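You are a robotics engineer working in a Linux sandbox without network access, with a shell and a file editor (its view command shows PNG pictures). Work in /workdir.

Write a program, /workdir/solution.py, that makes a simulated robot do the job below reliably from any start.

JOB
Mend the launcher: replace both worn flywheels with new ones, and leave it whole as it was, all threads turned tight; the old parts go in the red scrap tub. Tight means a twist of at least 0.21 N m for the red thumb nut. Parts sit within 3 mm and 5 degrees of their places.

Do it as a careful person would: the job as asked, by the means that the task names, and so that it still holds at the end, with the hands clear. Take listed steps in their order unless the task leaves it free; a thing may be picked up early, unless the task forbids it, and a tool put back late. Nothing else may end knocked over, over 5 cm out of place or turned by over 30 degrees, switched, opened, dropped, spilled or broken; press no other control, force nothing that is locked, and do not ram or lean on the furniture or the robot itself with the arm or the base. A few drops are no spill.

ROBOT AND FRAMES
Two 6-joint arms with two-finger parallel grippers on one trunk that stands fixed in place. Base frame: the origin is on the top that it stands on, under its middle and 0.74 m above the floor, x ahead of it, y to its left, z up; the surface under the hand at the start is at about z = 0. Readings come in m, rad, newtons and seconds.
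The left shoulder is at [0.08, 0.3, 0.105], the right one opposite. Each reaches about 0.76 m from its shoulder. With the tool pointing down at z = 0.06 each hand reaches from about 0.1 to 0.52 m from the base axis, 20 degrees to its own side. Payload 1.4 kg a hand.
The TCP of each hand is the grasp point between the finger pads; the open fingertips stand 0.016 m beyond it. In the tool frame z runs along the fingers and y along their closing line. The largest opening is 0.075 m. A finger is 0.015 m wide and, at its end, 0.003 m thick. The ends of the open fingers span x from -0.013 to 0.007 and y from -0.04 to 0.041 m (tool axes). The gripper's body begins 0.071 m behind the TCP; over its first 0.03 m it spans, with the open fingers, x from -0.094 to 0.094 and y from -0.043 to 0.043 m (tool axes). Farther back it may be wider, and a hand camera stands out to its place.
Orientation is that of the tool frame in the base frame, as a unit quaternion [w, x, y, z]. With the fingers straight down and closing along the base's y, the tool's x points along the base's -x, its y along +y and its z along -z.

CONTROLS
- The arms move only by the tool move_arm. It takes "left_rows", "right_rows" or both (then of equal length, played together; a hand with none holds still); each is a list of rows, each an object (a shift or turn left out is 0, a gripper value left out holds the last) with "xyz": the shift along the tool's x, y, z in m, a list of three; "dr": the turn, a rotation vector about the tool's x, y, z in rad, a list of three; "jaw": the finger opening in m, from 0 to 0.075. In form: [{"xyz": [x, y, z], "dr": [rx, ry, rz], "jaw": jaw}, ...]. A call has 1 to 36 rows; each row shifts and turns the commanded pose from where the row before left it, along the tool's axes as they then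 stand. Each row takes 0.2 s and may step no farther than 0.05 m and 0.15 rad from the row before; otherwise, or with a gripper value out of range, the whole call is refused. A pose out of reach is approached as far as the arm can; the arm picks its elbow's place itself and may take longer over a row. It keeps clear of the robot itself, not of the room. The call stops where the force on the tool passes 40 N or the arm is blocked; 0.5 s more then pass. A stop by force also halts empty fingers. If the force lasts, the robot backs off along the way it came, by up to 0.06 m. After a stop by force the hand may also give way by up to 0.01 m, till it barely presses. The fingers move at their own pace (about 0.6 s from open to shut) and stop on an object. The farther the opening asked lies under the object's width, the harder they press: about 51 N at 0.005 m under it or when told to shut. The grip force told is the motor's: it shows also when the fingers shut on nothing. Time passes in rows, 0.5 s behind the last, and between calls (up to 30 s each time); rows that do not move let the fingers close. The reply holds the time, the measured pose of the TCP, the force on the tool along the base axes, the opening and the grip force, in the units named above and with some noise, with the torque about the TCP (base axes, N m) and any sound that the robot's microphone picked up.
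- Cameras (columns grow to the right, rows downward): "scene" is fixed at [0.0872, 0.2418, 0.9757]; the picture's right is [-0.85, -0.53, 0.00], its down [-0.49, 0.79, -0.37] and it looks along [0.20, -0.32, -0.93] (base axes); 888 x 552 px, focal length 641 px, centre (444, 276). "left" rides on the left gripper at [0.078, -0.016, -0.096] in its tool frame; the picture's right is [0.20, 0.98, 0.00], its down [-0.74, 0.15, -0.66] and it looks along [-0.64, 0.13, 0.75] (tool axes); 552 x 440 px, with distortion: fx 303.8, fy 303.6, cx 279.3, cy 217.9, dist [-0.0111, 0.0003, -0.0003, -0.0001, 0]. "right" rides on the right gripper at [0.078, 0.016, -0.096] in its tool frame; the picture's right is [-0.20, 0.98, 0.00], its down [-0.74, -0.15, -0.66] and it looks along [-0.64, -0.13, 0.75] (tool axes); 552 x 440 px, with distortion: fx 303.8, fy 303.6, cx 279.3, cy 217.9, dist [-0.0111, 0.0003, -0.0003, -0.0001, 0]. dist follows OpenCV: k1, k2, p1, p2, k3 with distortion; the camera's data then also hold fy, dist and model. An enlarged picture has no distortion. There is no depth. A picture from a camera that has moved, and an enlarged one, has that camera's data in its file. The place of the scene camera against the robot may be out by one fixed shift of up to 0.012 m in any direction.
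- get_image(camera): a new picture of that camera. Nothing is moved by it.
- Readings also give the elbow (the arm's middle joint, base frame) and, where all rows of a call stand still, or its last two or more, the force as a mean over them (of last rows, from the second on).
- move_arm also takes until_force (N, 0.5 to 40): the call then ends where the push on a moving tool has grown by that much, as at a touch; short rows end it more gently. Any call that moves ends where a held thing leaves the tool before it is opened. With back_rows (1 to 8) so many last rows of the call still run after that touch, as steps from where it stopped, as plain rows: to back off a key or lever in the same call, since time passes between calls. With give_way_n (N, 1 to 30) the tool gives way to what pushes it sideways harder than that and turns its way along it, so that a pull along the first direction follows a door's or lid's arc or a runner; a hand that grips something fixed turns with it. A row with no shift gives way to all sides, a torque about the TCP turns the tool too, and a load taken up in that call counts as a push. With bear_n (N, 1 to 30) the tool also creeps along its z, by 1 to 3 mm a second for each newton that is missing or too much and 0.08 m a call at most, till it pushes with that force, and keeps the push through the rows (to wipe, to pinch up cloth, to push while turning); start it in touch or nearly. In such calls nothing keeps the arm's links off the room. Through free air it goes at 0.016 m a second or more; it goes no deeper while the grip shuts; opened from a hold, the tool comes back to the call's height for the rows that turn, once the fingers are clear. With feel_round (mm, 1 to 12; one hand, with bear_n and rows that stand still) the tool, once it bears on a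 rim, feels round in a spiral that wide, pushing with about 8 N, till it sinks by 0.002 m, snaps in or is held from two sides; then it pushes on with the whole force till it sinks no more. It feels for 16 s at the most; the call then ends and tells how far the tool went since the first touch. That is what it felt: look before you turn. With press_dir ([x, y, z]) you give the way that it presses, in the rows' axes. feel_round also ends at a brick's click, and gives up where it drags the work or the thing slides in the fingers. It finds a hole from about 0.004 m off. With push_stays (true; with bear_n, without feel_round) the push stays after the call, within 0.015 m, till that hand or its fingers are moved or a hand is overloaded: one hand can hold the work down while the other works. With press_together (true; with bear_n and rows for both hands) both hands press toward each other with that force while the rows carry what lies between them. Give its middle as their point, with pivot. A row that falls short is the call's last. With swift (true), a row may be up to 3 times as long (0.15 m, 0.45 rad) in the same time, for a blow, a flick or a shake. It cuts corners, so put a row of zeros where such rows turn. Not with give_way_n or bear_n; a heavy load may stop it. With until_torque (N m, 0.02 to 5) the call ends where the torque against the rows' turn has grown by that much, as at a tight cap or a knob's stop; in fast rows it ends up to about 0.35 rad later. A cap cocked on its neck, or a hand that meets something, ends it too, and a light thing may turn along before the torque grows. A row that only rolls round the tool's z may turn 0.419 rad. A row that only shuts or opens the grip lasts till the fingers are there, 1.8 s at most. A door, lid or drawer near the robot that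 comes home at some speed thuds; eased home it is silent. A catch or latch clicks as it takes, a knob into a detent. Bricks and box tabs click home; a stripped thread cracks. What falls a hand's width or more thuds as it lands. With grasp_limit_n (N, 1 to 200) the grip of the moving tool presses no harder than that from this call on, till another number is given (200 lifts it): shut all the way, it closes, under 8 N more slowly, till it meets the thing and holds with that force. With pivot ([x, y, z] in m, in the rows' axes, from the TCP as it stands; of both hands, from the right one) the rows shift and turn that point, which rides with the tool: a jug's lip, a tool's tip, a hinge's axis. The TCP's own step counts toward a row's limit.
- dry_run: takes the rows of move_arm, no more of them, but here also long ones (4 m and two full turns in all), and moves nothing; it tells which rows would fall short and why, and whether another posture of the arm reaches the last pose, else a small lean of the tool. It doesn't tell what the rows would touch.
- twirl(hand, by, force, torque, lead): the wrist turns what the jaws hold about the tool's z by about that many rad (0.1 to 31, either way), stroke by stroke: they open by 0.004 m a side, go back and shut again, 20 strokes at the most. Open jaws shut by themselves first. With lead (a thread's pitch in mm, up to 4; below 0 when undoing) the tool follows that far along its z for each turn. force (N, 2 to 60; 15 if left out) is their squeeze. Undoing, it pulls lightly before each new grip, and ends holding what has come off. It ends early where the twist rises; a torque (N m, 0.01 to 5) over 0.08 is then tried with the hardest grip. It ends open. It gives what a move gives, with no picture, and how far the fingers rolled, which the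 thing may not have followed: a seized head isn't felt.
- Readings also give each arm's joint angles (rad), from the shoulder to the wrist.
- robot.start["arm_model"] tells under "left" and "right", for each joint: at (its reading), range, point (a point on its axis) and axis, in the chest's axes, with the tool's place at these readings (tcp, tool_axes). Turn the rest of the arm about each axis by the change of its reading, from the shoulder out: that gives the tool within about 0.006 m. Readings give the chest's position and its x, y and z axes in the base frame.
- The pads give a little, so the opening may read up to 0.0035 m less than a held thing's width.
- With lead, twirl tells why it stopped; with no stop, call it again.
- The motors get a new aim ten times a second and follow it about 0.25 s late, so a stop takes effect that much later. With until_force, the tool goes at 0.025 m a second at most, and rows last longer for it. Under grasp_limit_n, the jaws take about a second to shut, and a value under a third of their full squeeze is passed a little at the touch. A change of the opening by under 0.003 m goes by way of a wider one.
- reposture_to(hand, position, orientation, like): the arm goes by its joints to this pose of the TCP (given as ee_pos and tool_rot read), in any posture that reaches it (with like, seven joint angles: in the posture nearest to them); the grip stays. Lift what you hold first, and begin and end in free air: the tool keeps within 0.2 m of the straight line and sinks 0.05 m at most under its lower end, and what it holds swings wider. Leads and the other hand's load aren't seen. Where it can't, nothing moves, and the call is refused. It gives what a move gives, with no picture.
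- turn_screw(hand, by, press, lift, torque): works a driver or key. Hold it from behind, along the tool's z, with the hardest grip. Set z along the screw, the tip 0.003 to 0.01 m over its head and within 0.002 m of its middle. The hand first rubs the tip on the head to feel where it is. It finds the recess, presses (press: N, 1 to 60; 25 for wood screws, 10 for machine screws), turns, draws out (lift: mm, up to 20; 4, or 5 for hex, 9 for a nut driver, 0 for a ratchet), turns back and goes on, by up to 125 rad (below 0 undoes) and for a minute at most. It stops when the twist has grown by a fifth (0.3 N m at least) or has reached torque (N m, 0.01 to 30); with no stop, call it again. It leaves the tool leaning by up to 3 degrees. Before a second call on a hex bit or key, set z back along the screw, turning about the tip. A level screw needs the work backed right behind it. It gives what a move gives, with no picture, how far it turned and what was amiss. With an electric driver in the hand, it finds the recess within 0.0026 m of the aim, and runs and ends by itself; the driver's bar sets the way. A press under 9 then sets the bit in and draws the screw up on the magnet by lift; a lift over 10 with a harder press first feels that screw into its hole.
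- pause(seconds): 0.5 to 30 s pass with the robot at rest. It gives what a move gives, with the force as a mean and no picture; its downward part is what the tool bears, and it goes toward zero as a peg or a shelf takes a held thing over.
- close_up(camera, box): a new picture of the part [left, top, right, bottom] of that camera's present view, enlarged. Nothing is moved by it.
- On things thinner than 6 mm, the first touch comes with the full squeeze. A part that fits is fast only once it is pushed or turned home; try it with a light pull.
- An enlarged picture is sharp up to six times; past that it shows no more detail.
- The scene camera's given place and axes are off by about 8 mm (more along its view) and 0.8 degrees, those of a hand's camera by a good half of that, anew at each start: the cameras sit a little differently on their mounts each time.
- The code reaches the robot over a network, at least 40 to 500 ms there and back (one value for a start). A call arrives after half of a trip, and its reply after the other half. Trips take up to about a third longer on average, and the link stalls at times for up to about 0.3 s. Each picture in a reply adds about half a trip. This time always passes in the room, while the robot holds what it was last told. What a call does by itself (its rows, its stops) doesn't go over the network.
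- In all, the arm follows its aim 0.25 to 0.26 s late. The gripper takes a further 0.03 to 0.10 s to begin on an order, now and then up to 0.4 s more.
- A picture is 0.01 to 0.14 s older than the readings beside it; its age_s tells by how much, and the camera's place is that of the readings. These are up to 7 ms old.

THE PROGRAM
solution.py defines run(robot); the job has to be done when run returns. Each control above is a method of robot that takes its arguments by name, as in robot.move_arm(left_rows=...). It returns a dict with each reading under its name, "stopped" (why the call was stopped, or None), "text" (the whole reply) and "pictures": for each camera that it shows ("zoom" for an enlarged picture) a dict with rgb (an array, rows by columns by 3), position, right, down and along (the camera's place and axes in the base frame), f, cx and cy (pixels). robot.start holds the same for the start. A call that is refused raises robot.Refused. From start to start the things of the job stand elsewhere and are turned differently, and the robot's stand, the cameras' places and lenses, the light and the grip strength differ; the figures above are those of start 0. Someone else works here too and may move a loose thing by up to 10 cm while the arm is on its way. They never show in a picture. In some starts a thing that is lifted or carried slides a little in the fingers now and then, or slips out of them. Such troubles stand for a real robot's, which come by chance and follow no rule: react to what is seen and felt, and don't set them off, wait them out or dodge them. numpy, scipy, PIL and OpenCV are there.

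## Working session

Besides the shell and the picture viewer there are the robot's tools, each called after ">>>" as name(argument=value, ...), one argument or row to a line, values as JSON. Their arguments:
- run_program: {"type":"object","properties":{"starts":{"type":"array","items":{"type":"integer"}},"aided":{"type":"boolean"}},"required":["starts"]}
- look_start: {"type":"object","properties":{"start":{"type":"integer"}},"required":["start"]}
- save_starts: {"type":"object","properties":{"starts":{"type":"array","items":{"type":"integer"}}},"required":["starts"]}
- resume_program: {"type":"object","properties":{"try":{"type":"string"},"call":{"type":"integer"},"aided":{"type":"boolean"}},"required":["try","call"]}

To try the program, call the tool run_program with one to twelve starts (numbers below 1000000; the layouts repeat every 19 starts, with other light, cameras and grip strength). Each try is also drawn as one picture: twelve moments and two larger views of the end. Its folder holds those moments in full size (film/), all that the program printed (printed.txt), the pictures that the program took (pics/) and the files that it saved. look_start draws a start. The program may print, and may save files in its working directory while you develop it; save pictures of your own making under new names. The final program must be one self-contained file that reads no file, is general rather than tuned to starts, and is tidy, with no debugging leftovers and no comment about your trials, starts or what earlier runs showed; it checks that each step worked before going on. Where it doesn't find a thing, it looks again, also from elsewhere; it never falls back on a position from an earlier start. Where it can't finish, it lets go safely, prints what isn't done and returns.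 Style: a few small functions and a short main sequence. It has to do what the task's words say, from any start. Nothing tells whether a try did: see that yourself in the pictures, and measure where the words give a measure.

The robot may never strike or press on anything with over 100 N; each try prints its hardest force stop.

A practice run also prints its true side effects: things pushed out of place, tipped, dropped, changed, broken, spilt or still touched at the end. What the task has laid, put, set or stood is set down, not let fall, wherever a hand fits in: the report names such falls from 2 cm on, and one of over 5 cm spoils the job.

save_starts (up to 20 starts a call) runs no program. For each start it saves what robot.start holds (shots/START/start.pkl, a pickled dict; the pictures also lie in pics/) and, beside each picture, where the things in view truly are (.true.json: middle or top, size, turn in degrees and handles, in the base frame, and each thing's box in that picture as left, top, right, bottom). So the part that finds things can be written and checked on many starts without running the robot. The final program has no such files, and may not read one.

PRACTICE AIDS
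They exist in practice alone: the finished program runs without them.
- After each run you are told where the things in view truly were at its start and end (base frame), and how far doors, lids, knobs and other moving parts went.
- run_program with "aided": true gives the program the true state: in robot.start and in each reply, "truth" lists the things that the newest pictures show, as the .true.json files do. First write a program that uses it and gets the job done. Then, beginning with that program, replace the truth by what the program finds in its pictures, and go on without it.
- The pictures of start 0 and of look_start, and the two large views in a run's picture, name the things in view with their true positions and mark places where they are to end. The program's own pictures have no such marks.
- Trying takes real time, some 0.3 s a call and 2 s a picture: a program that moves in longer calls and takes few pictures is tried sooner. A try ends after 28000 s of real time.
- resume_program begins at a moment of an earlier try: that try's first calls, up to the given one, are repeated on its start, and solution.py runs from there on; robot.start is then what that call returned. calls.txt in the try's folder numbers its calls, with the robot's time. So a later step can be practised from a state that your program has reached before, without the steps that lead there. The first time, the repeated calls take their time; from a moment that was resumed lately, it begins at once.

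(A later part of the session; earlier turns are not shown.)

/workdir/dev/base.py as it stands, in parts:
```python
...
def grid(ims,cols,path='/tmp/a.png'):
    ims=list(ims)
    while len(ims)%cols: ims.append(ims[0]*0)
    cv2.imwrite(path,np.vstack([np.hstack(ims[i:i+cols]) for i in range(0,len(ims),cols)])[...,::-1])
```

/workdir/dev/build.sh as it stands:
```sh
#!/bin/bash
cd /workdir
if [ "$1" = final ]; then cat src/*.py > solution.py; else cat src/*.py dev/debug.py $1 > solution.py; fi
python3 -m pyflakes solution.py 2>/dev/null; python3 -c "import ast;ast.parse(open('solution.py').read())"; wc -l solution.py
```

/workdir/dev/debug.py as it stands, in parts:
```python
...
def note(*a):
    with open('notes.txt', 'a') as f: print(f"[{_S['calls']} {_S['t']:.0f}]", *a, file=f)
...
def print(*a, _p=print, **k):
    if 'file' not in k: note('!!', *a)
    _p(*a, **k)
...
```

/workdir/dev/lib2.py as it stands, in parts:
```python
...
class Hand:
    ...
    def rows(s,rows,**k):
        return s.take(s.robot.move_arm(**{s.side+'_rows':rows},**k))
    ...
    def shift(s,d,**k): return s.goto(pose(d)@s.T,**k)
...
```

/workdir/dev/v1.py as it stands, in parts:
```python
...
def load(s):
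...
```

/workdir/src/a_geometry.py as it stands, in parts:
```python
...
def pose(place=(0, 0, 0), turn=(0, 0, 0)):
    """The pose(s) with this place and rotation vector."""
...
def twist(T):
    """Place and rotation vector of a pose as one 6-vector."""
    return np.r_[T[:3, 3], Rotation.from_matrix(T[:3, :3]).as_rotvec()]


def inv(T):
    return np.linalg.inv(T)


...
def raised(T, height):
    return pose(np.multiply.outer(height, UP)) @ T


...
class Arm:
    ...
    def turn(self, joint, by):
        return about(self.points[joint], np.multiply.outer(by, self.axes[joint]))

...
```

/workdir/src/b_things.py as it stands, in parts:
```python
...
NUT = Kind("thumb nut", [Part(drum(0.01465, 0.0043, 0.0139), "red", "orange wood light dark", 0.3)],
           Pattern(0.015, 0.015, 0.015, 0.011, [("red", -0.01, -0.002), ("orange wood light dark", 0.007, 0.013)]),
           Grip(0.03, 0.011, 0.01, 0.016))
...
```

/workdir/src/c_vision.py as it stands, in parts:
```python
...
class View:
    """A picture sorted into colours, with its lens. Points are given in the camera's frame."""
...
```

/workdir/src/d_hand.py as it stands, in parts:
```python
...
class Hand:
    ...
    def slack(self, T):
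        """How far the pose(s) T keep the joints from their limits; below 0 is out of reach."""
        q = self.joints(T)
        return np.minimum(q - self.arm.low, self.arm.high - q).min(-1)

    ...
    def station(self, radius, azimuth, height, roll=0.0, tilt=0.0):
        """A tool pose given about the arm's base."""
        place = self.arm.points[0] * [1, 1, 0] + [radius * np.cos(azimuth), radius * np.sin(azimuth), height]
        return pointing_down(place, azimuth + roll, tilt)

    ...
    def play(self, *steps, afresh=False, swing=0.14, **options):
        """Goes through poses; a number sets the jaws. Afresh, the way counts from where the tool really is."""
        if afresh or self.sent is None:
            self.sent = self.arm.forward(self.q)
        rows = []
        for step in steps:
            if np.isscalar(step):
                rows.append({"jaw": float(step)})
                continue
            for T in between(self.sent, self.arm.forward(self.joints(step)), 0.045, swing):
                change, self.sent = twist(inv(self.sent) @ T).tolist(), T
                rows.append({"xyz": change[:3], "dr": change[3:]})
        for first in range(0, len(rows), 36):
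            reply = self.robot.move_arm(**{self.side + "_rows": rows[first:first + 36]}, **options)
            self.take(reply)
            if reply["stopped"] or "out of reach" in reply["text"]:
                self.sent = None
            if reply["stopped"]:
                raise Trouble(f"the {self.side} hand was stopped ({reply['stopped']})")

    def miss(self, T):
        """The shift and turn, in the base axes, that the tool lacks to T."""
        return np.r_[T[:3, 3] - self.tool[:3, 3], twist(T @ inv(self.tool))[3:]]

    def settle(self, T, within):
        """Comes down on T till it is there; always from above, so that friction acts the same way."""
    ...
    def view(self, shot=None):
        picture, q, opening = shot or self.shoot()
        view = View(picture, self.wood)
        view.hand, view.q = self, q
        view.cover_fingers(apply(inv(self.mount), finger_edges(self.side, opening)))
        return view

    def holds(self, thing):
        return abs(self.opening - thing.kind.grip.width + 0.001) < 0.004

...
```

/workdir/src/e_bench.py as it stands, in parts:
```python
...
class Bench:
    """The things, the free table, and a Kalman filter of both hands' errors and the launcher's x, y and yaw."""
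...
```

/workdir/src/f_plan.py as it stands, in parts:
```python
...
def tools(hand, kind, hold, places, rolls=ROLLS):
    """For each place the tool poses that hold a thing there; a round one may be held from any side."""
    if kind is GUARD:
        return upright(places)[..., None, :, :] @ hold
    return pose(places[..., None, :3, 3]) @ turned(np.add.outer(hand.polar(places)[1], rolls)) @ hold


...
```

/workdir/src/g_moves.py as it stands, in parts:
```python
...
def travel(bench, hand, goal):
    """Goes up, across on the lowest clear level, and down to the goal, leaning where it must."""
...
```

```bash
cd /workdir && grep ' X ' runs/020_start1/notes.txt | cut -c1-170
```

```text
[6 11] X swift hi miss [-0.6 -2.  -0.7] [ 0.3 -0.1  0.1] f [-5.0, 2.9, -3.2] q [0.251, 0.368, 0.0, 1.1, 1.511, 1.82, 0.995]
[7 14] X swift lo miss [ 1.6 -1.5 -1.3] [-0.1 -0.3 -0.3] f [-4.0, 0.3, -3.0] q [0.208, 0.368, 0.0, 1.096, 1.522, 1.316, -0.998]
[8 17] X swift hi miss [ 0.4 -1.9 -0.9] [ 0.3 -0.2 -0.2] f [4.4, -1.0, 4.6] q [0.25, 0.368, 0.0, 1.1, 1.515, 1.82, 0.998]
[9 20] X swift lo miss [ 1.5 -1.4  0.5] [-0.3 -0.1 -0.5] f [-4.7, -0.1, -4.8] q [0.209, 0.361, 0.0, 1.114, 1.508, 1.321, -0.997]
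[10 22] X swift hi miss [ 2.6 -2.6 -0.5] [ 0.5 -0.2 -0.2] f [2.9, 0.0, 1.7] q [0.248, 0.358, 0.0, 1.115, 1.51, 1.815, 0.997]
[11 25] X swift lo miss [ 3.3 -2.4  0. ] [-0.4 -0.  -0.4] f [-1.1, 0.1, -0.9] q [0.209, 0.354, 0.0, 1.122, 1.506, 1.323, -0.998]
[12 28] X swift hi miss [ 2.7 -1.8 -0.2] [ 0.4 -0.2 -0. ] f [-4.2, 2.2, -2.2] q [0.251, 0.356, 0.0, 1.121, 1.506, 1.817, 0.997]
[13 31] X swift lo miss [ 3.2 -1.3  0.2] [ 0.  -0.2 -0.5] f [-3.7, 0.5, -3.6] q [0.209, 0.356, 0.0, 1.121, 1.508, 1.316, -0.997]
[14 34] X swift hi miss [ 3.5 -2.4 -0.7] [ 0.3 -0.1 -0.1] f [-5.6, 2.5, -4.8] q [0.253, 0.351, 0.0, 1.122, 1.506, 1.822, 0.998]
[15 36] X swift lo miss [ 4.7 -0.8 -0.5] [-0.2 -0.2 -0.7] f [-4.3, 0.7, -2.7] q [0.213, 0.351, 0.0, 1.126, 1.506, 1.319, -0.991]
[16 39] X swift hi miss [ 4.5 -3.7  0.3] [ 0.3 -0.4 -0.2] f [-3.1, 1.5, -3.2] q [0.248, 0.353, 0.0, 1.126, 1.51, 1.819, 0.997]
[17 42] X swift lo miss [ 5.2 -2.1 -0.5] [-0.2 -0.3 -0.3] f [-5.4, -0.2, -3.6] q [0.209, 0.349, 0.0, 1.126, 1.51, 1.319, -0.998]
[18 45] X swift hi miss [ 5.1 -3.2  0.4] [-0.  -0.3  0. ] f [2.0, 0.7, 0.3] q [0.251, 0.347, 0.0, 1.133, 1.506, 1.824, 0.997]
[19 48] X swift lo miss [ 5.  -2.4 -0.5] [-0.2 -0.2 -0.7] f [-6.2, 0.4, -3.5] q [0.209, 0.349, 0.0, 1.127, 1.508, 1.319, -0.993]
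[20 50] X swift hi miss [ 6.4 -3.5  0.4] [ 0.4 -0.  -0.1] f [-4.1, 1.7, -3.3] q [0.25, 0.335, 0.0, 1.148, 1.496, 1.817, 0.995]
[21 53] X swift lo miss [ 6.3 -2.7 -0.2] [-0.2 -0.1 -0.5] f [0.7, 0.0, -0.6] q [0.209, 0.339, 0.0, 1.143, 1.501, 1.321, -0.995]
[22 56] X swift hi miss [ 6.3 -4.5 -0.8] [-0.  -0.2 -0.5] f [-3.9, 1.4, -4.2] q [0.25, 0.339, 0.0, 1.138, 1.506, 1.824, 1.002]
[23 59] X swift lo miss [ 8.3 -1.5  0.2] [-0.2 -0.  -0.3] f [-4.4, 0.2, -2.3] q [0.213, 0.332, 0.0, 1.152, 1.497, 1.318, -0.998]
[24 62] X swift hi miss [ 7.9 -4.  -0. ] [ 0.3 -0.6 -0.1] f [-5.5, 1.3, -3.7] q [0.25, 0.337, 0.0, 1.145, 1.506, 1.817, 0.997]
[25 64] X swift lo miss [ 7.4 -3.  -0.4] [ 0.   0.2 -0.6] f [2.6, -0.7, 1.5] q [0.206, 0.328, 0.0, 1.157, 1.491, 1.316, -0.997]
[26 67] X swift hi miss [ 8.5 -4.2 -0.4] [ 0.1 -0.   0.1] f [-3.1, 1.8, -4.0] q [0.251, 0.326, 0.0, 1.159, 1.496, 1.824, 0.997]
[27 70] X swift lo miss [ 9.  -2.4 -0.5] [-0.2 -0.1 -0.5] f [2.0, -1.4, 1.2] q [0.211, 0.33, 0.0, 1.155, 1.499, 1.319, -0.995]
[28 73] X swift hi miss [ 8.3 -4.6  0.4] [ 0.2 -0.3 -0.5] f [3.1, -2.4, 1.9] q [0.25, 0.332, 0.0, 1.154, 1.501, 1.82, 1.004]
[29 76] X swift lo miss [ 9.7 -2.5 -0.5] [ 0.1 -0.1 -0.4] f [3.0, -0.7, 3.4] q [0.209, 0.325, 0.0, 1.162, 1.496, 1.316, -0.997]
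[33 84] X plain hi miss [ 1.  -0.1  0.8] [ 0.  -0.1 -0.1] f [1.0, -0.8, 1.7] q [0.258, 0.363, 0.0, 1.114, 1.506, 1.824, 1.004]
[34 89] X plain lo miss [2.2 0.8 0.9] [-0.2 -0.1 -0.5] f [-1.3, -0.6, -1.4] q [0.216, 0.36, 0.0, 1.119, 1.503, 1.319, -0.991]
[35 94] X plain hi miss [0.8 0.9 0.8] [0.3 0.2 0.1] f [1.3, 0.8, 1.1] q [0.258, 0.361, 0.0, 1.117, 1.501, 1.822, 1.004]
[36 99] X plain lo miss [1.4 0.  0.3] [-0.2 -0.2 -0.3] f [-6.4, 1.0, -5.1] q [0.213, 0.365, 0.0, 1.108, 1.51, 1.318, -0.997]
[37 104] X plain hi miss [2.3 0.5 1.1] [ 0.3 -0.3  0.3] f [-5.7, 2.1, -4.3] q [0.257, 0.363, 0.0, 1.114, 1.51, 1.817, 0.998]
[38 109] X plain lo miss [3.  0.2 0.5] [-0.3 -0.3 -0.1] f [-4.2, 0.6, -1.9] q [0.216, 0.361, 0.0, 1.114, 1.511, 1.321, -0.998]
[39 114] X plain hi miss [3.4 0.3 1.6] [ 0.2 -0.3  0. ] f [-4.8, 2.7, -4.2] q [0.258, 0.356, 0.0, 1.126, 1.503, 1.822, 1.004]
[40 120] X plain lo miss [3.2 1.2 0.9] [-0.  -0.  -0.3] f [2.5, -0.8, 1.1] q [0.218, 0.354, 0.0, 1.126, 1.499, 1.319, -0.991]
[41 124] X plain hi miss [3.9 0.2 1.8] [ 0.5 -0.3 -0. ] f [-2.1, 1.4, -2.2] q [0.257, 0.351, 0.0, 1.133, 1.499, 1.817, 1.002]
[42 130] X plain lo miss [2.3 0.6 1.1] [-0.2 -0.2 -0.1] f [-6.7, 1.4, -4.2] q [0.216, 0.36, 0.0, 1.119, 1.506, 1.321, -0.997]
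[43 134] X plain hi miss [ 4.1 -0.5  1.3] [ 0.1 -0.6  0. ] f [-3.4, 0.5, -1.9] q [0.257, 0.36, 0.0, 1.121, 1.511, 1.82, 1.002]
[44 140] X plain lo miss [4.3 1.3 1. ] [-0.2 -0.2 -0.1] f [1.2, 0.3, 0.8] q [0.218, 0.353, 0.0, 1.127, 1.503, 1.319, -0.997]
[45 144] X plain hi miss [ 4.4 -0.6  1. ] [ 0.3 -0.5 -0.1] f [-0.2, 0.4, -0.1] q [0.257, 0.354, 0.0, 1.126, 1.51, 1.82, 1.005]
[46 149] X plain lo miss [ 4.  -0.1  1.8] [-0.1 -0.3 -0.1] f [-3.0, 0.6, -1.9] q [0.213, 0.353, 0.0, 1.131, 1.503, 1.316, -0.998]
[47 154] X plain hi miss [ 5.5 -0.8  1.1] [ 0.1 -0.2  0.2] f [-0.8, 1.0, -1.5] q [0.258, 0.344, 0.0, 1.14, 1.499, 1.822, 1.0]
[48 159] X plain lo miss [ 4.5 -0.2  0.8] [-0.2 -0.2 -0.1] f [4.4, -0.9, 3.6] q [0.215, 0.349, 0.0, 1.133, 1.503, 1.319, -0.998]
[49 164] X plain hi miss [ 4.9 -0.9  0.6] [ 0.2  0.  -0.2] f [3.9, -1.2, 2.3] q [0.257, 0.346, 0.0, 1.138, 1.499, 1.822, 1.005]
[50 169] X plain lo miss [ 5.1 -0.7  1.1] [-0.1 -0.2 -0.1] f [-6.2, 0.5, -4.3] q [0.213, 0.347, 0.0, 1.138, 1.499, 1.316, -1.0]
[51 174] X plain hi miss [ 6.6 -0.2  0.9] [ 0.2 -0.1  0.3] f [0.1, 0.2, -0.5] q [0.258, 0.34, 0.0, 1.145, 1.497, 1.82, 1.0]
[52 179] X plain lo miss [ 6.5 -1.2  1.2] [-0.  -0.  -0.3] f [-7.2, -0.9, -5.0] q [0.213, 0.337, 0.0, 1.152, 1.492, 1.319, -0.995]
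[53 184] X plain hi miss [ 5.9 -0.8  1.7] [ 0.3 -0.1  0.2] f [-1.3, 1.2, -2.3] q [0.257, 0.34, 0.0, 1.148, 1.492, 1.819, 1.0]
[54 189] X plain lo miss [ 7.  -0.5  1.2] [-0.1 -0.3 -0.3] f [2.0, 0.2, 1.0] q [0.215, 0.339, 0.0, 1.148, 1.496, 1.316, -0.995]
[55 194] X plain hi miss [ 7.1 -0.8  0.5] [ 0.3 -0.3  0.3] f [-3.0, 2.0, -2.0] q [0.257, 0.34, 0.0, 1.141, 1.503, 1.817, 0.997]
[56 199] X plain lo miss [7.4 0.5 1.1] [-0.3 -0.3  0. ] f [1.3, -0.2, 1.2] q [0.218, 0.34, 0.0, 1.145, 1.501, 1.321, -0.997]
[57 202] X far miss [-2.4 -3.6 -1.5] [14.5  7.5 -0.1] f [-3.2, 7.3, -4.9] q [1.073, 0.716, 0.0, 0.59, 1.251, 1.559, -0.023]
[58 204] X dz -10 miss [ 18.7 -39.1  29. ] [0.4 0.1 0.1] f [-3.1, 7.2, -3.5] q [1.077, 0.848, 0.0, 0.45, 1.536, 1.562, -0.021]
[59 205] X    pause miss [ 18.4 -39.1  27.4] [ 0.6  0.1 -0.1] f [-0.6, 0.7, -0.7] q [1.077, 0.852, 0.0, 0.436, 1.543, 1.56, -0.021]
[60 207] X    pause miss [ 18.4 -39.1  27.5] [ 0.6  0.1 -0.1] f [-0.6, 0.4, 0.4] q [1.077, 0.852, 0.0, 0.436, 1.543, 1.56, -0.021]
[61 208] X dz -10 miss [ 16.9 -36.2  22. ] [ 0.4  0.1 -0.1] f [-2.3, 4.3, -1.9] q [1.077, 0.871, 0.0, 0.421, 1.543, 1.56, -0.021]
[62 209] X    pause miss [ 17.1 -36.2  21.9] [ 0.5  0.  -0. ] f [-0.5, 1.3, -0.4] q [1.077, 0.871, 0.0, 0.421, 1.541, 1.56, -0.021]
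[63 211] X    pause miss [ 17.1 -36.1  21.9] [ 0.5  0.  -0. ] f [-1.1, 2.0, 0.5] q [1.077, 0.871, 0.0, 0.421, 1.541, 1.56, -0.021]
[64 212] X dz 10 miss [ 17.7 -37.   32. ] [ 0.4 -0.  -0.1] f [2.0, -0.8, 0.4] q [1.077, 0.866, 0.0, 0.429, 1.541, 1.56, -0.021]
[65 213] X    pause miss [ 17.7 -37.   32.1] [ 0.4 -0.  -0.1] f [0.7, -0.8, -0.3] q [1.077, 0.866, 0.0, 0.429, 1.541, 1.56, -0.021]
[66 215] X    pause miss [ 17.7 -37.   32.1] [ 0.4 -0.  -0.1] f [0.6, -1.4, -0.3] q [1.077, 0.866, 0.0, 0.429, 1.541, 1.56, -0.021]
[67 215] X dz 10 miss [ 18.7 -40.5  36. ] [ 0.6  0.1 -0.1] f [1.3, -2.6, 1.1] q [1.077, 0.841, 0.0, 0.449, 1.541, 1.56, -0.021]
[68 217] X    pause miss [ 20.2 -42.7  37. ] [ 0.5 -0.1 -0. ] f [0.9, -1.6, 0.1] q [1.075, 0.819, 0.0, 0.494, 1.524, 1.56, -0.021]
[69 219] X    pause miss [ 20.3 -42.7  36.9] [ 0.5 -0.1 -0. ] f [0.2, -1.0, 0.4] q [1.075, 0.819, 0.0, 0.494, 1.524, 1.56, -0.021]
[70 219] X dz -30 miss [ 14.9 -33.3  19.2] [ 0.1 -0.3 -0. ] f [-2.2, 5.3, -1.2] q [1.075, 0.902, 0.0, 0.393, 1.546, 1.56, -0.021]
[71 221] X    pause miss [ 14.  -32.2  16.4] [ 0.8  0.1 -0.1] f [0.6, -0.9, 1.3] q [1.075, 0.901, 0.0, 0.382, 1.546, 1.56, -0.021]
[72 222] X    pause miss [ 14.  -32.2  16.5] [ 0.6  0.1 -0.1] f [-0.2, -0.8, 0.1] q [1.075, 0.901, 0.0, 0.382, 1.546, 1.56, -0.021]
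[73 223] X dz -4 miss [ 13.6 -30.3  18.4] [ 0.2 -0.2 -0.1] f [-1.7, 4.0, -1.3] q [1.077, 0.92, 0.0, 0.374, 1.546, 1.56, -0.021]
[74 225] X    pause miss [ 13.6 -30.3  18.2] [ 0.2 -0.1 -0.1] f [-0.8, 0.8, 0.7] q [1.077, 0.918, 0.0, 0.374, 1.546, 1.56, -0.021]
[75 226] X    pause miss [ 13.6 -30.3  18.2] [ 0.2 -0.1 -0.1] f [0.3, 0.7, -0.8] q [1.077, 0.918, 0.0, 0.374, 1.546, 1.56, -0.021]
[76 227] X dz -4 miss [ 12.4 -28.4  15.9] [ 0.4 -0.  -0.1] f [-2.2, 5.2, -1.5] q [1.077, 0.934, 0.0, 0.354, 1.548, 1.56, -0.021]
[77 229] X    pause miss [ 12.5 -28.3  15.6] [ 0.4  0.1 -0.1] f [-0.8, 0.9, -0.1] q [1.077, 0.932, 0.0, 0.354, 1.548, 1.56, -0.021]
[78 230] X    pause miss [ 12.5 -28.3  15.6] [ 0.4  0.1 -0.1] f [-1.6, 1.3, -0.9] q [1.077, 0.932, 0.0, 0.354, 1.548, 1.56, -0.021]
[79 231] X dz 30 miss [ 18.1 -37.9  32.9] [ 0.5  0.2 -0. ] f [3.8, -7.3, 3.6] q [1.077, 0.85, 0.0, 0.457, 1.527, 1.562, -0.021]
[80 233] X    pause miss [ 18.8 -38.9  33.1] [ 0.2 -0.1  0. ] f [0.4, -0.5, 0.7] q [1.077, 0.841, 0.0, 0.471, 1.525, 1.56, -0.021]
[81 234] X    pause miss [ 18.8 -38.9  33. ] [ 0.2 -0.1  0. ] f [0.6, -0.3, 0.0] q [1.077, 0.841, 0.0, 0.471, 1.525, 1.56, -0.021]
[82 235] X dz -3 miss [ 18.1 -38.8  30. ] [ 0.4 -0.  -0.1] f [-3.4, 6.5, -2.8] q [1.075, 0.845, 0.0, 0.464, 1.525, 1.56, -0.021]
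[83 237] X    pause miss [ 18.7 -38.6  29.5] [0.4 0.1 0.1] f [-0.5, 1.1, -0.7] q [1.077, 0.845, 0.0, 0.464, 1.525, 1.56, -0.021]
[84 238] X    pause miss [ 18.7 -38.6  29.5] [0.4 0.1 0.1] f [0.4, 1.8, 0.3] q [1.077, 0.845, 0.0, 0.464, 1.525, 1.56, -0.021]
[85 239] X dz -3 miss [ 18.6 -37.6  26.4] [0.6 0.1 0. ] f [0.2, -0.4, 0.8] q [1.079, 0.843, 0.0, 0.468, 1.52, 1.56, -0.021]
[86 241] X    pause miss [ 18.6 -37.6  26.5] [0.6 0.1 0. ] f [0.9, 0.5, 0.7] q [1.079, 0.843, 0.0, 0.468, 1.52, 1.56, -0.021]
[87 242] X    pause miss [ 18.6 -37.6  26.6] [0.6 0.1 0. ] f [-0.7, -0.2, 0.2] q [1.079, 0.843, 0.0, 0.468, 1.52, 1.56, -0.021]
[88 243] X dz -3 miss [ 18.6 -36.7  23.8] [0.6 0.1 0.1] f [1.8, -4.1, 1.9] q [1.079, 0.848, 0.0, 0.457, 1.524, 1.56, -0.021]
[89 245] X    pause miss [ 18.2 -36.8  24. ] [0.6 0.1 0. ] f [0.0, 0.7, 0.0] q [1.079, 0.848, 0.0, 0.459, 1.522, 1.56, -0.021]
[90 246] X    pause miss [ 18.2 -36.7  24. ] [0.6 0.1 0. ] f [-0.5, 1.0, 0.0] q [1.079, 0.848, 0.0, 0.459, 1.522, 1.56, -0.021]
[91 247] X dz -3 miss [ 17.5 -35.8  23.8] [0.5 0.  0.1] f [-3.3, 6.7, -4.4] q [1.079, 0.859, 0.0, 0.452, 1.524, 1.56, -0.021]
[92 248] X    pause miss [ 17.7 -35.7  23.5] [0.5 0.  0.1] f [-0.6, 1.6, -0.4] q [1.079, 0.859, 0.0, 0.452, 1.524, 1.56, -0.021]
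[93 250] X    pause miss [ 17.7 -35.7  23.5] [0.5 0.  0.1] f [-0.1, 2.2, -1.0] q [1.079, 0.859, 0.0, 0.452, 1.524, 1.56, -0.021]
[94 251] X dz 3 miss [ 17.4 -35.5  26.3] [0.6 0.1 0. ] f [0.5, -1.1, -0.3] q [1.079, 0.857, 0.0, 0.452, 1.522, 1.56, -0.021]
[95 252] X    pause miss [ 17.4 -35.5  26.4] [0.6 0.1 0. ] f [1.0, -0.1, 0.9] q [1.079, 0.857, 0.0, 0.452, 1.522, 1.56, -0.021]
[96 254] X    pause miss [ 17.4 -35.5  26.4] [0.6 0.1 0. ] f [0.1, -1.1, 0.2] q [1.079, 0.857, 0.0, 0.452, 1.522, 1.56, -0.021]
[97 255] X dz 3 miss [ 17.7 -36.6  29.2] [ 0.4 -0.   0. ] f [-0.3, 1.4, -1.1] q [1.079, 0.86, 0.0, 0.447, 1.531, 1.56, -0.021]
[98 256] X    pause miss [ 17.7 -36.6  29.1] [ 0.4 -0.   0. ] f [-0.6, 0.4, -0.1] q [1.079, 0.86, 0.0, 0.447, 1.531, 1.56, -0.021]
[99 258] X    pause miss [ 17.7 -36.6  29.1] [ 0.4 -0.   0. ] f [-0.1, 0.5, -0.1] q [1.079, 0.86, 0.0, 0.447, 1.531, 1.56, -0.021]
[100 259] X dz 3 miss [ 17.1 -37.4  31.3] [ 0.4 -0.  -0.1] f [3.4, -5.6, 2.8] q [1.075, 0.855, 0.0, 0.454, 1.527, 1.56, -0.021]
[101 260] X    pause miss [ 18.2 -37.   31.8] [ 0.4 -0.   0. ] f [0.6, -1.5, 0.3] q [1.079, 0.855, 0.0, 0.454, 1.527, 1.56, -0.021]
[102 262] X    pause miss [ 18.2 -37.   31.7] [ 0.4 -0.   0. ] f [0.3, -2.4, 1.1] q [1.079, 0.855, 0.0, 0.454, 1.527, 1.56, -0.021]
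[103 262] X dz 3 miss [ 19.1 -38.4  32. ] [0.5 0.  0.1] f [1.5, -2.0, 0.8] q [1.079, 0.84, 0.0, 0.471, 1.524, 1.56, -0.021]
[104 264] X    pause miss [ 19.1 -38.5  32.1] [0.5 0.  0.1] f [1.2, -1.9, 1.3] q [1.079, 0.84, 0.0, 0.471, 1.524, 1.56, -0.021]
[105 266] X    pause miss [ 19.1 -38.5  32.1] [0.5 0.  0.1] f [0.0, -2.3, 1.1] q [1.079, 0.84, 0.0, 0.471, 1.524, 1.56, -0.021]
```

```bash
cd /workdir && python3 - <<'EOF'
import re
s=open('src/d_hand.py').read()
s=s.replace('''                change, self.sent = twist(inv(self.sent) @ T).tolist(), T
                rows.append({"xyz": change[:3], "dr": change[3:]})
''','''                shift, turn = np.split(twist(inv(self.sent) @ T), 2)
                rows.append({"xyz": shift.round(4).tolist(), "dr": turn.round(3).tolist()})
                self.sent = self.sent @ pose(*rows[-1].values())
''')
open('src/d_hand.py','w').write(s)
EOF
cat > exp/e2.py <<'EOF'
def _run(robot):
    bench = Bench(robot); hand = bench.hands[0]
    place = pose([0.42, 0.214, 0.17]); hold = holds(NUT)[6]
    def rep(tag, T):
        note('X', tag, *(hand.miss(T)[:3]*1000).round(2), *np.degrees(hand.miss(T)[3:]).round(2))
    way = tools(hand, NUT, hold, place, np.linspace(-1, 1, 12))
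    travel(bench, hand, way[0]); hand.settle(way[0], 0.001)
    for k in range(10):
        hand.play(*way[1:], swing=0.44, swift=True); rep('hi 0', way[-1])
        hand.play(*way[::-1][1:], swing=0.44, swift=True); rep('lo 0', way[0])
    for r in (0.25, 0.35, 0.43, 0.5):
        T = hand.station(r, 0.0, 0.155, 0, 0.3 if r < 0.4 else 0.5 if r < 0.45 else 0.75)
        travel(bench, hand, T); note('slack', hand.slack(T), hand.slack(raised(T, 0.025)))
        def P(x, y, z): return pose(np.array([x, y, z]) / 1000) @ T
        prof = dict(
            cur=[P(0,0,8), P(0,0,4), T],
            slow=[P(0,0,25), P(0,0,8), P(0,0,4), T, T, T],
            fast=[P(0,0,25), T, T, T],
            side=[P(0,8,25), P(0,4,12), P(0,2,6), P(0,1,3), T, T, T],
            anneal=[P(8,8,20), P(-6,-6,12), P(4,4,8), P(-3,-3,5), P(2,2,3), P(-1,-1,1), T, T, T],
        )
        for name, steps in prof.items():
            for k in range(7):
                hand.play(*steps); rep(f'{name} {r}', T)
EOF
dev/build.sh exp/e2.py
```

```text
1351 solution.py
```

>>> run_program(
  starts=[1,2],
  aided=true,
)

```text
start 1: the program ran to its end; ended at 316 s after 168 calls; force stops 0; side effects: none; picture: runs/021_start1/film.png
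truly, at the start (base frame, m): launcher base middle [0.406, 0.108, 0.062], turned -98.0 degrees; wheel guard middle [0.406, 0.108, 0.104], turned -98.0 degrees; new flywheel middle [0.276, 0.355, 0.01], turned 54.0 degrees; new flywheel middle [0.379, 0.312, 0.01], turned 33.0 degrees; red thumb nut middle [0.422, 0.217, 0.115], turned -98.0 degrees; red thumb nut middle [0.39, -0.001, 0.115], turned -98.0 degrees; worn flywheel middle [0.413, 0.158, 0.069], turned -98.0 degrees; worn flywheel middle [0.398, 0.058, 0.069], turned -98.0 degrees; red scrap tub top [0.332, -0.145, 0.004], turned -90.0 degrees; drum gear middle [0.422, -0.305, 0.018], turned -79.0 degrees; double gear middle [0.337, -0.315, 0.01], turned -73.0 degrees; double gear middle [0.412, -0.395, 0.01], turned -56.0 degrees; crank pinion middle [0.332, -0.4, 0.028], turned -90.0 degrees; scrap tub middle [0.332, -0.145, 0.018], turned -90.0 degrees; bearing bridge middle [0.402, -0.6, 0.016], turned -90.0 degrees; bridge rest middle [0.402, -0.6, 0.006], turned -90.0 degrees
truly, at the end (base frame, m): launcher base middle [0.406, 0.108, 0.062], turned -98.0 degrees; wheel guard middle [0.406, 0.108, 0.104], turned -98.0 degrees; new flywheel middle [0.276, 0.355, 0.01], turned 54.0 degrees; new flywheel middle [0.379, 0.312, 0.01], turned 33.0 degrees; red thumb nut middle [0.422, 0.217, 0.115], turned -98.0 degrees; red thumb nut middle [0.39, -0.001, 0.115], turned -98.0 degrees; worn flywheel middle [0.413, 0.158, 0.069], turned -98.0 degrees; worn flywheel middle [0.398, 0.058, 0.069], turned -98.0 degrees; red scrap tub top [0.332, -0.145, 0.004], turned -90.0 degrees; drum gear middle [0.422, -0.305, 0.018], turned -79.0 degrees; double gear middle [0.337, -0.315, 0.01], turned -73.0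 degrees; double gear middle [0.412, -0.395, 0.01], turned -56.0 degrees; crank pinion middle [0.332, -0.4, 0.028], turned -90.0 degrees; scrap tub middle [0.332, -0.145, 0.018], turned -90.0 degrees; launcher leaflet middle [0.611, 0.028, 0.133], turned -94.0 degrees; bearing bridge middle [0.402, -0.6, 0.016], turned -90.0 degrees

start 2: the program ran to its end; ended at 8 s after 6 calls; force stops 0; side effects: none; picture: runs/021_start2/film.png
truly, at the start (base frame, m): launcher base middle [0.288, -0.002, 0.062], turned -133.0 degrees; wheel guard middle [0.288, -0.002, 0.104], turned -133.0 degrees; new flywheel middle [0.223, 0.22, 0.01], turned 49.0 degrees; new flywheel middle [0.341, 0.22, 0.01], turned -100.0 degrees; red thumb nut middle [0.364, 0.078, 0.115], turned -133.0 degrees; red thumb nut middle [0.213, -0.082, 0.115], turned -133.0 degrees; worn flywheel middle [0.324, 0.035, 0.069], turned -133.0 degrees; worn flywheel middle [0.253, -0.039, 0.069], turned -133.0 degrees; red scrap tub top [0.332, -0.245, 0.004], turned -90.0 degrees; scrap tub middle [0.332, -0.245, 0.018], turned -90.0 degrees; drum gear middle [0.422, -0.405, 0.018], turned -79.0 degrees; double gear middle [0.337, -0.415, 0.01], turned -73.0 degrees; double gear middle [0.412, -0.495, 0.01], turned -56.0 degrees; axle block middle [0.252, -0.465, 0.011], turned -90.0 degrees; steel axle middle [0.252, -0.48, 0.035], turned -90.0 degrees; launcher leaflet middle [0.61, -0.141, 0.133], turned -92.0 degrees
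truly, at the end (base frame, m): launcher base middle [0.288, -0.002, 0.062], turned -133.0 degrees; wheel guard middle [0.288, -0.002, 0.104], turned -133.0 degrees; new flywheel middle [0.223, 0.22, 0.01], turned 49.0 degrees; new flywheel middle [0.341, 0.22, 0.01], turned -100.0 degrees; red thumb nut middle [0.364, 0.078, 0.115], turned -133.0 degrees; red thumb nut middle [0.213, -0.082, 0.115], turned -133.0 degrees; worn flywheel middle [0.324, 0.035, 0.069], turned -133.0 degrees; worn flywheel middle [0.253, -0.039, 0.069], turned -133.0 degrees; red scrap tub top [0.332, -0.245, 0.004], turned -90.0 degrees; scrap tub middle [0.332, -0.245, 0.018], turned -90.0 degrees; drum gear middle [0.422, -0.405, 0.018], turned -79.0 degrees; double gear middle [0.337, -0.415, 0.01], turned -73.0 degrees; double gear middle [0.412, -0.495, 0.01], turned -56.0 degrees; axle block middle [0.252, -0.465, 0.011], turned -90.0 degrees; steel axle middle [0.252, -0.48, 0.035], turned -90.0 degrees; launcher leaflet middle [0.61, -0.141, 0.133], turned -92.0 degrees
Traceback (most recent call last):
  File "solution.py", line 1324, in run
    try: _run(_Robot(robot))
         ~~~~^^^^^^^^^^^^^^^
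  File "solution.py", line 1334, in _run
    travel(bench, hand, way[0]); hand.settle(way[0], 0.001)
                                 ~~~~~~~~~~~^^^^^^^^^^^^^^^
  File "solution.py", line 522, in settle
    raise Trouble(f"the {self.side} hand does not get to its place")
<run_path>.Trouble: the left hand does not get to its place
```

```bash
cd /workdir && cat runs/021_start2/notes.txt | head -8 | cut -c1-150; cat > dev/xs.py <<'EOF'
import sys, numpy as np, collections
np.set_printoptions(precision=2, suppress=True, linewidth=200, floatmode='fixed', sign=' ')
for f in sys.argv[1:]:
    d=collections.OrderedDict()
    for l in open(f):
        if ' X ' in l:
            w=l.split(' X ')[1].split(); d.setdefault(' '.join(w[:2]),[]).append(list(map(float,w[2:])))
        if 'slack' in l: print(l.strip())
    print(f)
    for k,v in d.items():
        v=np.array(v); print(f'{k:12s}', 'mean', v[1:].mean(0)[:3], 'sd', v[1:].std(0,ddof=1), 'first', v[0,:3], 'last', v[-1,:3])
EOF
python3 dev/xs.py runs/021_start1/notes.txt
```

```text
[1 3]       l 13 at [418.7 218.9 191.5] miss [ 0.3 -2.  -0.9] [-0.2  0.1 -0.7] f [-3.5  0.6 -2.6] m 0.09 w 75.0 g 0.1
[2 5]       l 3 at [431.3 214.2 193.4] miss [-12.3   2.6  -2.8] [0.6 2.8 0.5] f [-0.2  0.   0.3] m 0.03 w 75.0 g 0.1
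[3 6]       reply None left hand out of reach, approached as far as the arm can: row 1 (row 1: joint 4 at its end (1 is at the shoulder); short by 0.0
[3 6]       l 3 at [427.7 214.1 190. ] miss [-8.7  2.7  0.6] [0.5 1.9 0.5] f [ 1.9 -0.7 -0.4] m -0.02 w 75.0 g 0.0
[4 6]       reply None left hand out of reach, approached as far as the arm can: row 1 (row 1: joint 4 at its end (1 is at the shoulder); short by 0.0
[4 6]       l 3 at [426.3 214.5 189.7] miss [-7.3  2.3  0.9] [0.4 1.6 0.5] f [2.1 0.  0.4] m -0.03 w 75.0 g 0.0
[5 7]       reply None left hand out of reach, approached as far as the arm can: row 1 (row 1: joint 4 at its end (1 is at the shoulder); short by 0.0
[5 7]       l 3 at [424.5 214.5 190.3] miss [-5.5  2.3  0.3] [0.4 1.6 0.4] f [ 2.  -0.2  0.6] m -0.03 w 75.0 g 0.0
[25 66] slack 0.31363286710436267 0.2160446084724359
[61 129] slack 0.31208160284956876 0.20711718053721762
[97 192] slack 0.5206173226045562 0.4132394889813169
[133 255] slack 0.8476258430600534 0.7346504893531021
runs/021_start1/notes.txt
hi 0         mean [-0.32 -0.12 -1.91] sd [ 0.50  0.34  0.27  0.13  0.19  0.11] first [-0.23 -0.72 -1.23] last [-0.03  0.38 -1.93]
lo 0         mean [-0.01  0.82 -1.99] sd [ 0.46  0.24  0.47  0.12  0.12  0.17] first [-1.27  1.42 -2.76] last [-0.17  0.62 -2.36]
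cur 0.25     mean [-1.32 -0.22  0.02] sd [ 0.52  0.19  0.41  0.01  0.10  0.06] first [-1.50 -0.57  0.90] last [-1.40 -0.47  0.80]
slow 0.25    mean [-1.53  0.13  0.17] sd [ 0.63  0.18  0.15  0.01  0.07  0.06] first [-1.70 -0.47  0.80] last [-0.90  0.23  0.10]
fast 0.25    mean [-1.38  0.71  0.90] sd [ 0.80  0.39  0.69  0.05  0.09  0.07] first [-1.40  0.53  0.20] last [-1.00  1.03 -0.20]
side 0.25    mean [-1.12 -0.89  0.27] sd [ 0.56  0.54  0.40  0.00  0.08  0.00] first [-1.00 -1.27  0.70] last [-0.40 -0.57  0.60]
anneal 0.25  mean [-0.68  0.26 -0.08] sd [ 0.38  0.25  0.50  0.07  0.12  0.08] first [-1.00 -0.27  0.90] last [-0.20  0.63  0.40]
cur 0.35     mean [-0.90 -1.12 -0.30] sd [ 0.23  0.62  0.66  0.05  0.06  0.10] first [-0.80 -1.27 -0.20] last [-0.80 -1.97  0.00]
slow 0.35    mean [-0.70 -0.67  0.75] sd [ 0.55  0.35  0.67  0.06  0.00  0.01] first [-0.80 -1.17  0.20] last [-0.10 -0.27  0.60]
fast 0.35    mean [-1.57  0.16  0.27] sd [ 0.44  0.52  0.73  0.00  0.13  0.00] first [-0.70 -0.57 -0.70] last [-2.10  0.13  1.00]
side 0.35    mean [-0.57 -1.59  0.47] sd [ 0.48  0.41  0.58  0.00  0.04  0.00] first [-0.50 -0.87  0.20] last [-0.30 -0.87  0.70]
anneal 0.35  mean [-0.48 -1.15  0.38] sd [ 0.31  0.34  0.75  0.05  0.10  0.07] first [-1.10 -1.17 -0.90] last [-0.70 -1.67 -0.50]
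cur 0.43     mean [-0.02  0.25  0.43] sd [ 0.46  0.35  0.14  0.00  0.06  0.00] first [-0.50  0.33  1.10] last [ 0.60  0.53  0.50]
slow 0.43    mean [ 0.28  0.40  0.90] sd [ 0.21  0.38  0.75  0.02  0.08  0.06] first [-0.30  0.03 -1.10] last [ 0.20  0.13  0.80]
fast 0.43    mean [ 0.13 -0.14  1.37] sd [ 0.34  0.76  0.99  0.04  0.13  0.06] first [ 0.30  0.33  1.20] last [ 0.80 -1.27  1.60]
side 0.43    mean [ 0.32  0.51  1.12] sd [ 0.44  0.56  0.90  0.02  0.10  0.06] first [-0.60 -0.87  0.90] last [ 0.20  1.03  1.10]
anneal 0.43  mean [ 0.48  0.81 -0.07] sd [ 0.44  0.21  0.92  0.01  0.15  0.04] first [ 0.10  0.13 -0.30] last [ 0.30  0.63  0.10]
cur 0.5      mean [-0.87  0.48 -0.78] sd [ 0.46  0.34  0.93  0.03  0.16  0.05] first [-0.70  0.23 -0.10] last [-1.40  0.63 -1.00]
slow 0.5     mean [-0.12  0.05 -1.12] sd [ 0.48  0.28  0.98  0.03  0.15  0.05] first [-0.00  0.13  0.50] last [-0.10 -0.27 -0.90]
fast 0.5     mean [ 0.22  0.06 -0.78] sd [ 0.69  0.42  1.90  0.03  0.18  0.05] first [-0.70  0.23  0.00] last [-0.70 -0.57 -3.80]
side 0.5     mean [ 0.13 -0.45 -0.83] sd [ 0.53  0.17  1.22  0.02  0.09  0.06] first [-1.00 -1.07 -2.60] last [-0.20 -0.67 -1.60]
anneal 0.5   mean [-0.07 -0.00 -0.75] sd [ 0.48  0.68  1.07  0.00  0.17  0.00] first [-0.10  0.53 -0.90] last [ 0.50 -0.77 -0.90]
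```

```bash
cd /workdir && cat dev/base.py | head -70; ls runs/019_start0/fit_* | xargs -n1 basename | tr '\n' ' '; grep -E 'locate (worn|new|scrap)|load|off_seat' runs/019_start0/notes.txt | cut -c1-140
```

```text
import pickle,sys,time,glob
for f in sorted(glob.glob('/workdir/src/*.py')): exec(compile(open(f).read(),f,'exec'))
np.set_printoptions(precision=3,suppress=True,linewidth=200)
def draw(view,T,parts,im=None):
    if im is None:
        im=view.image.astype(np.uint8);im[view.hidden>0]=im[view.hidden>0]//2+np.uint8([0,0,50])
    hidden=view.hidden.copy()
    for p in parts:
        e,u,n=view.outline(apply(T,p.points),hidden);view.cover(hidden,apply(T,p.points))
        ok=np.zeros(len(u),bool)
        if p.inside and len(u):
            w,ok=view.borders(p,u,n,3);ok&=np.linalg.norm(w-u,axis=1)<1.2
        for a,o in zip(u,ok): cv2.circle(im,tuple(np.rint(a*16).astype(int).tolist()),12,((0,255,255) if o else (255,255,0)) if p.inside else (0,0,255),-1,cv2.LINE_AA,4)
    return im
class Fake:
    def __init__(s,n): s.start=pickle.load(open(f'/workdir/shots/{n%19}/start.pkl','rb'))
def grid(ims,cols,path='/tmp/a.png'):
    ims=list(ims)
    while len(ims)%cols: ims.append(ims[0]*0)
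    cv2.imwrite(path,np.vstack([np.hstack(ims[i:i+cols]) for i in range(0,len(ims),cols)])[...,::-1])
fit_0011_launcher.jpg fit_0013_launcher.jpg fit_0015_launcher.jpg fit_0017_new.jpg fit_0019_launcher.jpg fit_0021_launcher.jpg fit_0037_launcher.jpg fit_0037_new.jpg fit_0039_launcher.jpg fit_0041_scrap.jpg fit_0044_launcher.jpg fit_0046_launcher.jpg fit_0048_launcher.jpg fit_0052_launcher.jpg fit_0054_launcher.jpg fit_0056_launcher.jpg fit_0060_launcher.jpg fit_0094_held.jpg fit_0101_thumb.jpg fit_0105_launcher.jpg fit_0157_held.jpg fit_0164_thumb.jpg fit_0168_launcher.jpg fit_0170_launcher.jpg fit_0178_held.jpg fit_0186_guard.jpg fit_0189_launcher.jpg fit_0196_held.jpg fit_0196_scrap.jpg fit_0203_worn_no.jpg fit_0205_worn_no.jpg fit_0207_worn_no.jpg fit_0209_worn_no.jpg fit_0211_worn_no.jpg fit_0321_worn.jpg fit_0337_worn.jpg fit_0344_held.jpg fit_0344_scrap.jpg fit_0351_worn.jpg fit_0354_launcher.jpg fit_0362_held.jpg fit_0362_scrap.jpg fit_0369_worn.jpg fit_0372_new.jpg fit_0380_held.jpg fit_0387_new.jpg fit_0390_new.jpg fit_0397_held.jpg fit_0397_launcher.jpg fit_0407_launcher.jpg fit_0412_new.jpg fit_0423_held.jpg fit_0423_launcher.jpg fit_0437_launcher.jpg fit_0440_guard.jpg fit_0448_held.jpg fit_0456_guard.jpg fit_0459_guard.jpg fit_0466_held.jpg fit_0474_guard.jpg fit_0477_guard.jpg fit_0488_guard.jpg fit_0501_guard.jpg fit_0509_held.jpg fit_0516_guard.jpg fit_0520_guard.jpg fit_0530_held.jpg fit_0539_guard.jpg fit_0542_guard.jpg fit_0550_held.jpg fit_0559_guard.jpg fit_0562_guard.jpg fit_0569_held.jpg fit_0577_guard.jpg [57 114]     locate scrap tub r41 80/121,80/121 sd=1.3 at [ 333.05 -247.83   -1.29] yaw 0.2 d=[ 1.05  0.17 -1.29]
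[57 114]     locate new flywheel r37 80/85,80/85 sd=1.1 at [ 404.56 -102.58   -0.42] yaw 1.0 d=[ 0.56  1.42 -0.42]
[57 114]     locate new flywheel l17 64/65,64/65 sd=1.5 at [414.32   3.28  -0.49] yaw -0.1 d=[ 2.32 -0.72 -0.49]
[60 126]     off_seat thumb nut 41/45,41/45,41/45 -0.3
[94 226]     load thumb nut 31/34 shift [-0.88  0.13  0.81] turn [-0.12  0.21  0.  ]
[105 242]     off_seat thumb nut 40/45,40/45,40/45 -0.2
[157 396]     load thumb nut 26/30 shift [-2.07 -0.   -2.49] turn [ 0.   -2.09  0.  ]
[170 420]     off_seat guard 102/107,102/107,102/107 -0.0
[178 431]     load guard 138/148 shift [ 0.53  0.44 -0.01] turn [-0.23 -0.37  0.04]
[189 443]     off_seat worn flywheel 60/126,26/131,18/135 None
[196 454]     load worn flywheel 78/123 shift [-1.23  0.04  0.55] turn [ 0.08 -2.93  0.01]
[196 454]     locate scrap tub r196 132/145,61/148 sd=0.6 at [ 333.52 -245.07   -3.3 ] yaw 0.1 d=[ 0.47  2.76 -2.02]
[203 462]     locate worn flywheel r203 58/121 sd=None at [ 300.52 -245.12    0.7 ] yaw 53.0 d=[ 0.  0. -0.]
[205 463]     locate worn flywheel r205 37/123 sd=None at [ 300.52 -245.12    0.7 ] yaw 53.0 d=[0. 0. 0.]
[207 465]     locate worn flywheel r207 44/126 sd=None at [ 300.52 -245.12    0.7 ] yaw 53.0 d=[ 0. -0.  0.]
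[209 467]     locate worn flywheel r209 45/108,16/111 sd=None at [ 300.52 -245.12    0.7 ] yaw 53.0 d=[ 0. -0. -0.]
[211 469]     locate worn flywheel r211 32/85 sd=None at [ 300.52 -245.12    0.7 ] yaw 53.0 d=[-0.  0.  0.]
[334 646]     locate worn flywheel r321 61/87,61/87 sd=1.5 at [ 296.1  -248.59   -0.33] yaw -1.0 d=[ 4.1  -0.59 -0.33]
[337 652]     locate worn flywheel r337 65/126 sd=0.5 at [ 298.79 -246.29    0.24] yaw -0.6 d=[2.7  2.3  0.57]
[344 661]     load worn flywheel 76/121 shift [-2.05 -0.08 -0.83] turn [ 0.18 -0.76  0.  ]
[344 661]     locate scrap tub r344 88/156,58/158 sd=0.9 at [ 333.51 -246.12   -4.28] yaw -0.2 d=[-0.01 -1.04 -0.97]
[351 669]     locate worn flywheel r351 74/120,77/120 sd=0.5 at [ 300.37 -246.58    0.25] yaw 1.2 d=[-0.14 -0.59  0.53]
[354 674]     off_seat worn flywheel 76/120,76/120,15/140 -1.2
[362 687]     load worn flywheel 80/127 shift [-2.4   0.19  0.53] turn [-0.13  0.07  0.  ]
[362 687]     locate scrap tub r362 132/171,130/171 sd=0.5 at [ 333.04 -244.47   -4.84] yaw 0.4 d=[-0.47  1.65 -0.57]
[369 695]     locate worn flywheel r369 67/112,69/112 sd=0.5 at [ 366.22 -244.51   -0.18] yaw -178.0 d=[ 0.18 -0.26  0.66]
[372 698]     locate new flywheel r372 101/124,79/124 sd=0.8 at [ 405.   -103.13   -1.56] yaw 5.0 d=[ 0.44 -0.55 -1.14]
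[380 713]     load new flywheel 91/126 shift [-1.46 -0.04  2.42] turn [ 0.07 -1.18  0.01]
[387 720]     locate new flywheel r387 93/117,90/117 sd=0.5 at [ 194.89 -202.14   -2.1 ] yaw 129.6 d=[-0.11 -2.14 -2.1 ]
[390 722]     locate new flywheel r390 94/123,95/123 sd=0.4 at [ 195.3  -201.66   -1.85] yaw -177.8 d=[0.42 0.48 0.25]
[397 733]     load new flywheel 90/126 shift [-1.27 -0.04  0.42] turn [-0.02 -0.56 -0.01]
[407 744]     off_seat new flywheel 95/120,95/120,95/120 -1.5
[412 764]     locate new flywheel l412 90/118,90/118 sd=0.5 at [414.02   5.75  -0.29] yaw 0.7 d=[-0.29  2.47  0.2 ]
[423 779]     load new flywheel 86/124 shift [ 0.38 -0.05 -1.33] turn [ 0.   -2.91 -0.  ]
[437 795]     off_seat new flywheel 93/119,91/119,93/119 -0.8
[448 809]     load guard 127/154 shift [ 0.42 -0.24 -1.77] turn [ 0.24 -0.63  0.07]
[466 828]     load guard 127/153 shift [ 2.72 -0.29  0.33] turn [ 0.17 -0.28 -0.02]
[509 887]     load guard 146/151 shift [-0.97  0.38 -0.68] turn [-0.23  0.01 -0.04]
[530 920]     load guard 95/147 shift [-0.21 -0.21 -0.77] turn [ 0.09 -0.16 -0.24]
[550 942]     load guard 95/149 shift [-0.26 -0.16 -0.75] turn [ 0.17 -0.36  0.11]
[569 962]     load guard 93/148 shift [-0.14 -0.14 -0.71] turn [ 0.09 -0.02 -0.06]
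```

```bash
cd /workdir && cat >> dev/base.py <<'EOF'
def shots(run):
    out=[]
    with open(f'/workdir/runs/{run}/shots.pkl','rb') as f:
        while True:
            try: out.append(pickle.load(f))
            except EOFError: return {s['call']:s for s in out}
PAL=dict(orange=(255,150,0),red=(220,0,0),green=(0,200,0),wood=(150,110,60),light=(255,255,255),dark=(30,30,90))
def classes(view):
    im=np.zeros(view.image.shape,np.uint8)
    for k,c in PAL.items():
        if k in view.colours: im[view.colours[k]]=c
    return im
EOF
cat > /tmp/t.py <<'EOF'
exec(open('/workdir/dev/base.py').read())
S=shots('019_start0'); S1=shots('019_start1'); ims=[]
for s in (S[189],S[203],S[196],S[397],S1[230],S1[237]):
    v=View(s['shot'][0],s['wood']); ims+= [v.image.astype(np.uint8)[:300],classes(v)[:300]]
grid(ims,4)
EOF
python3 /tmp/t.py
```

```text
(no output)
```

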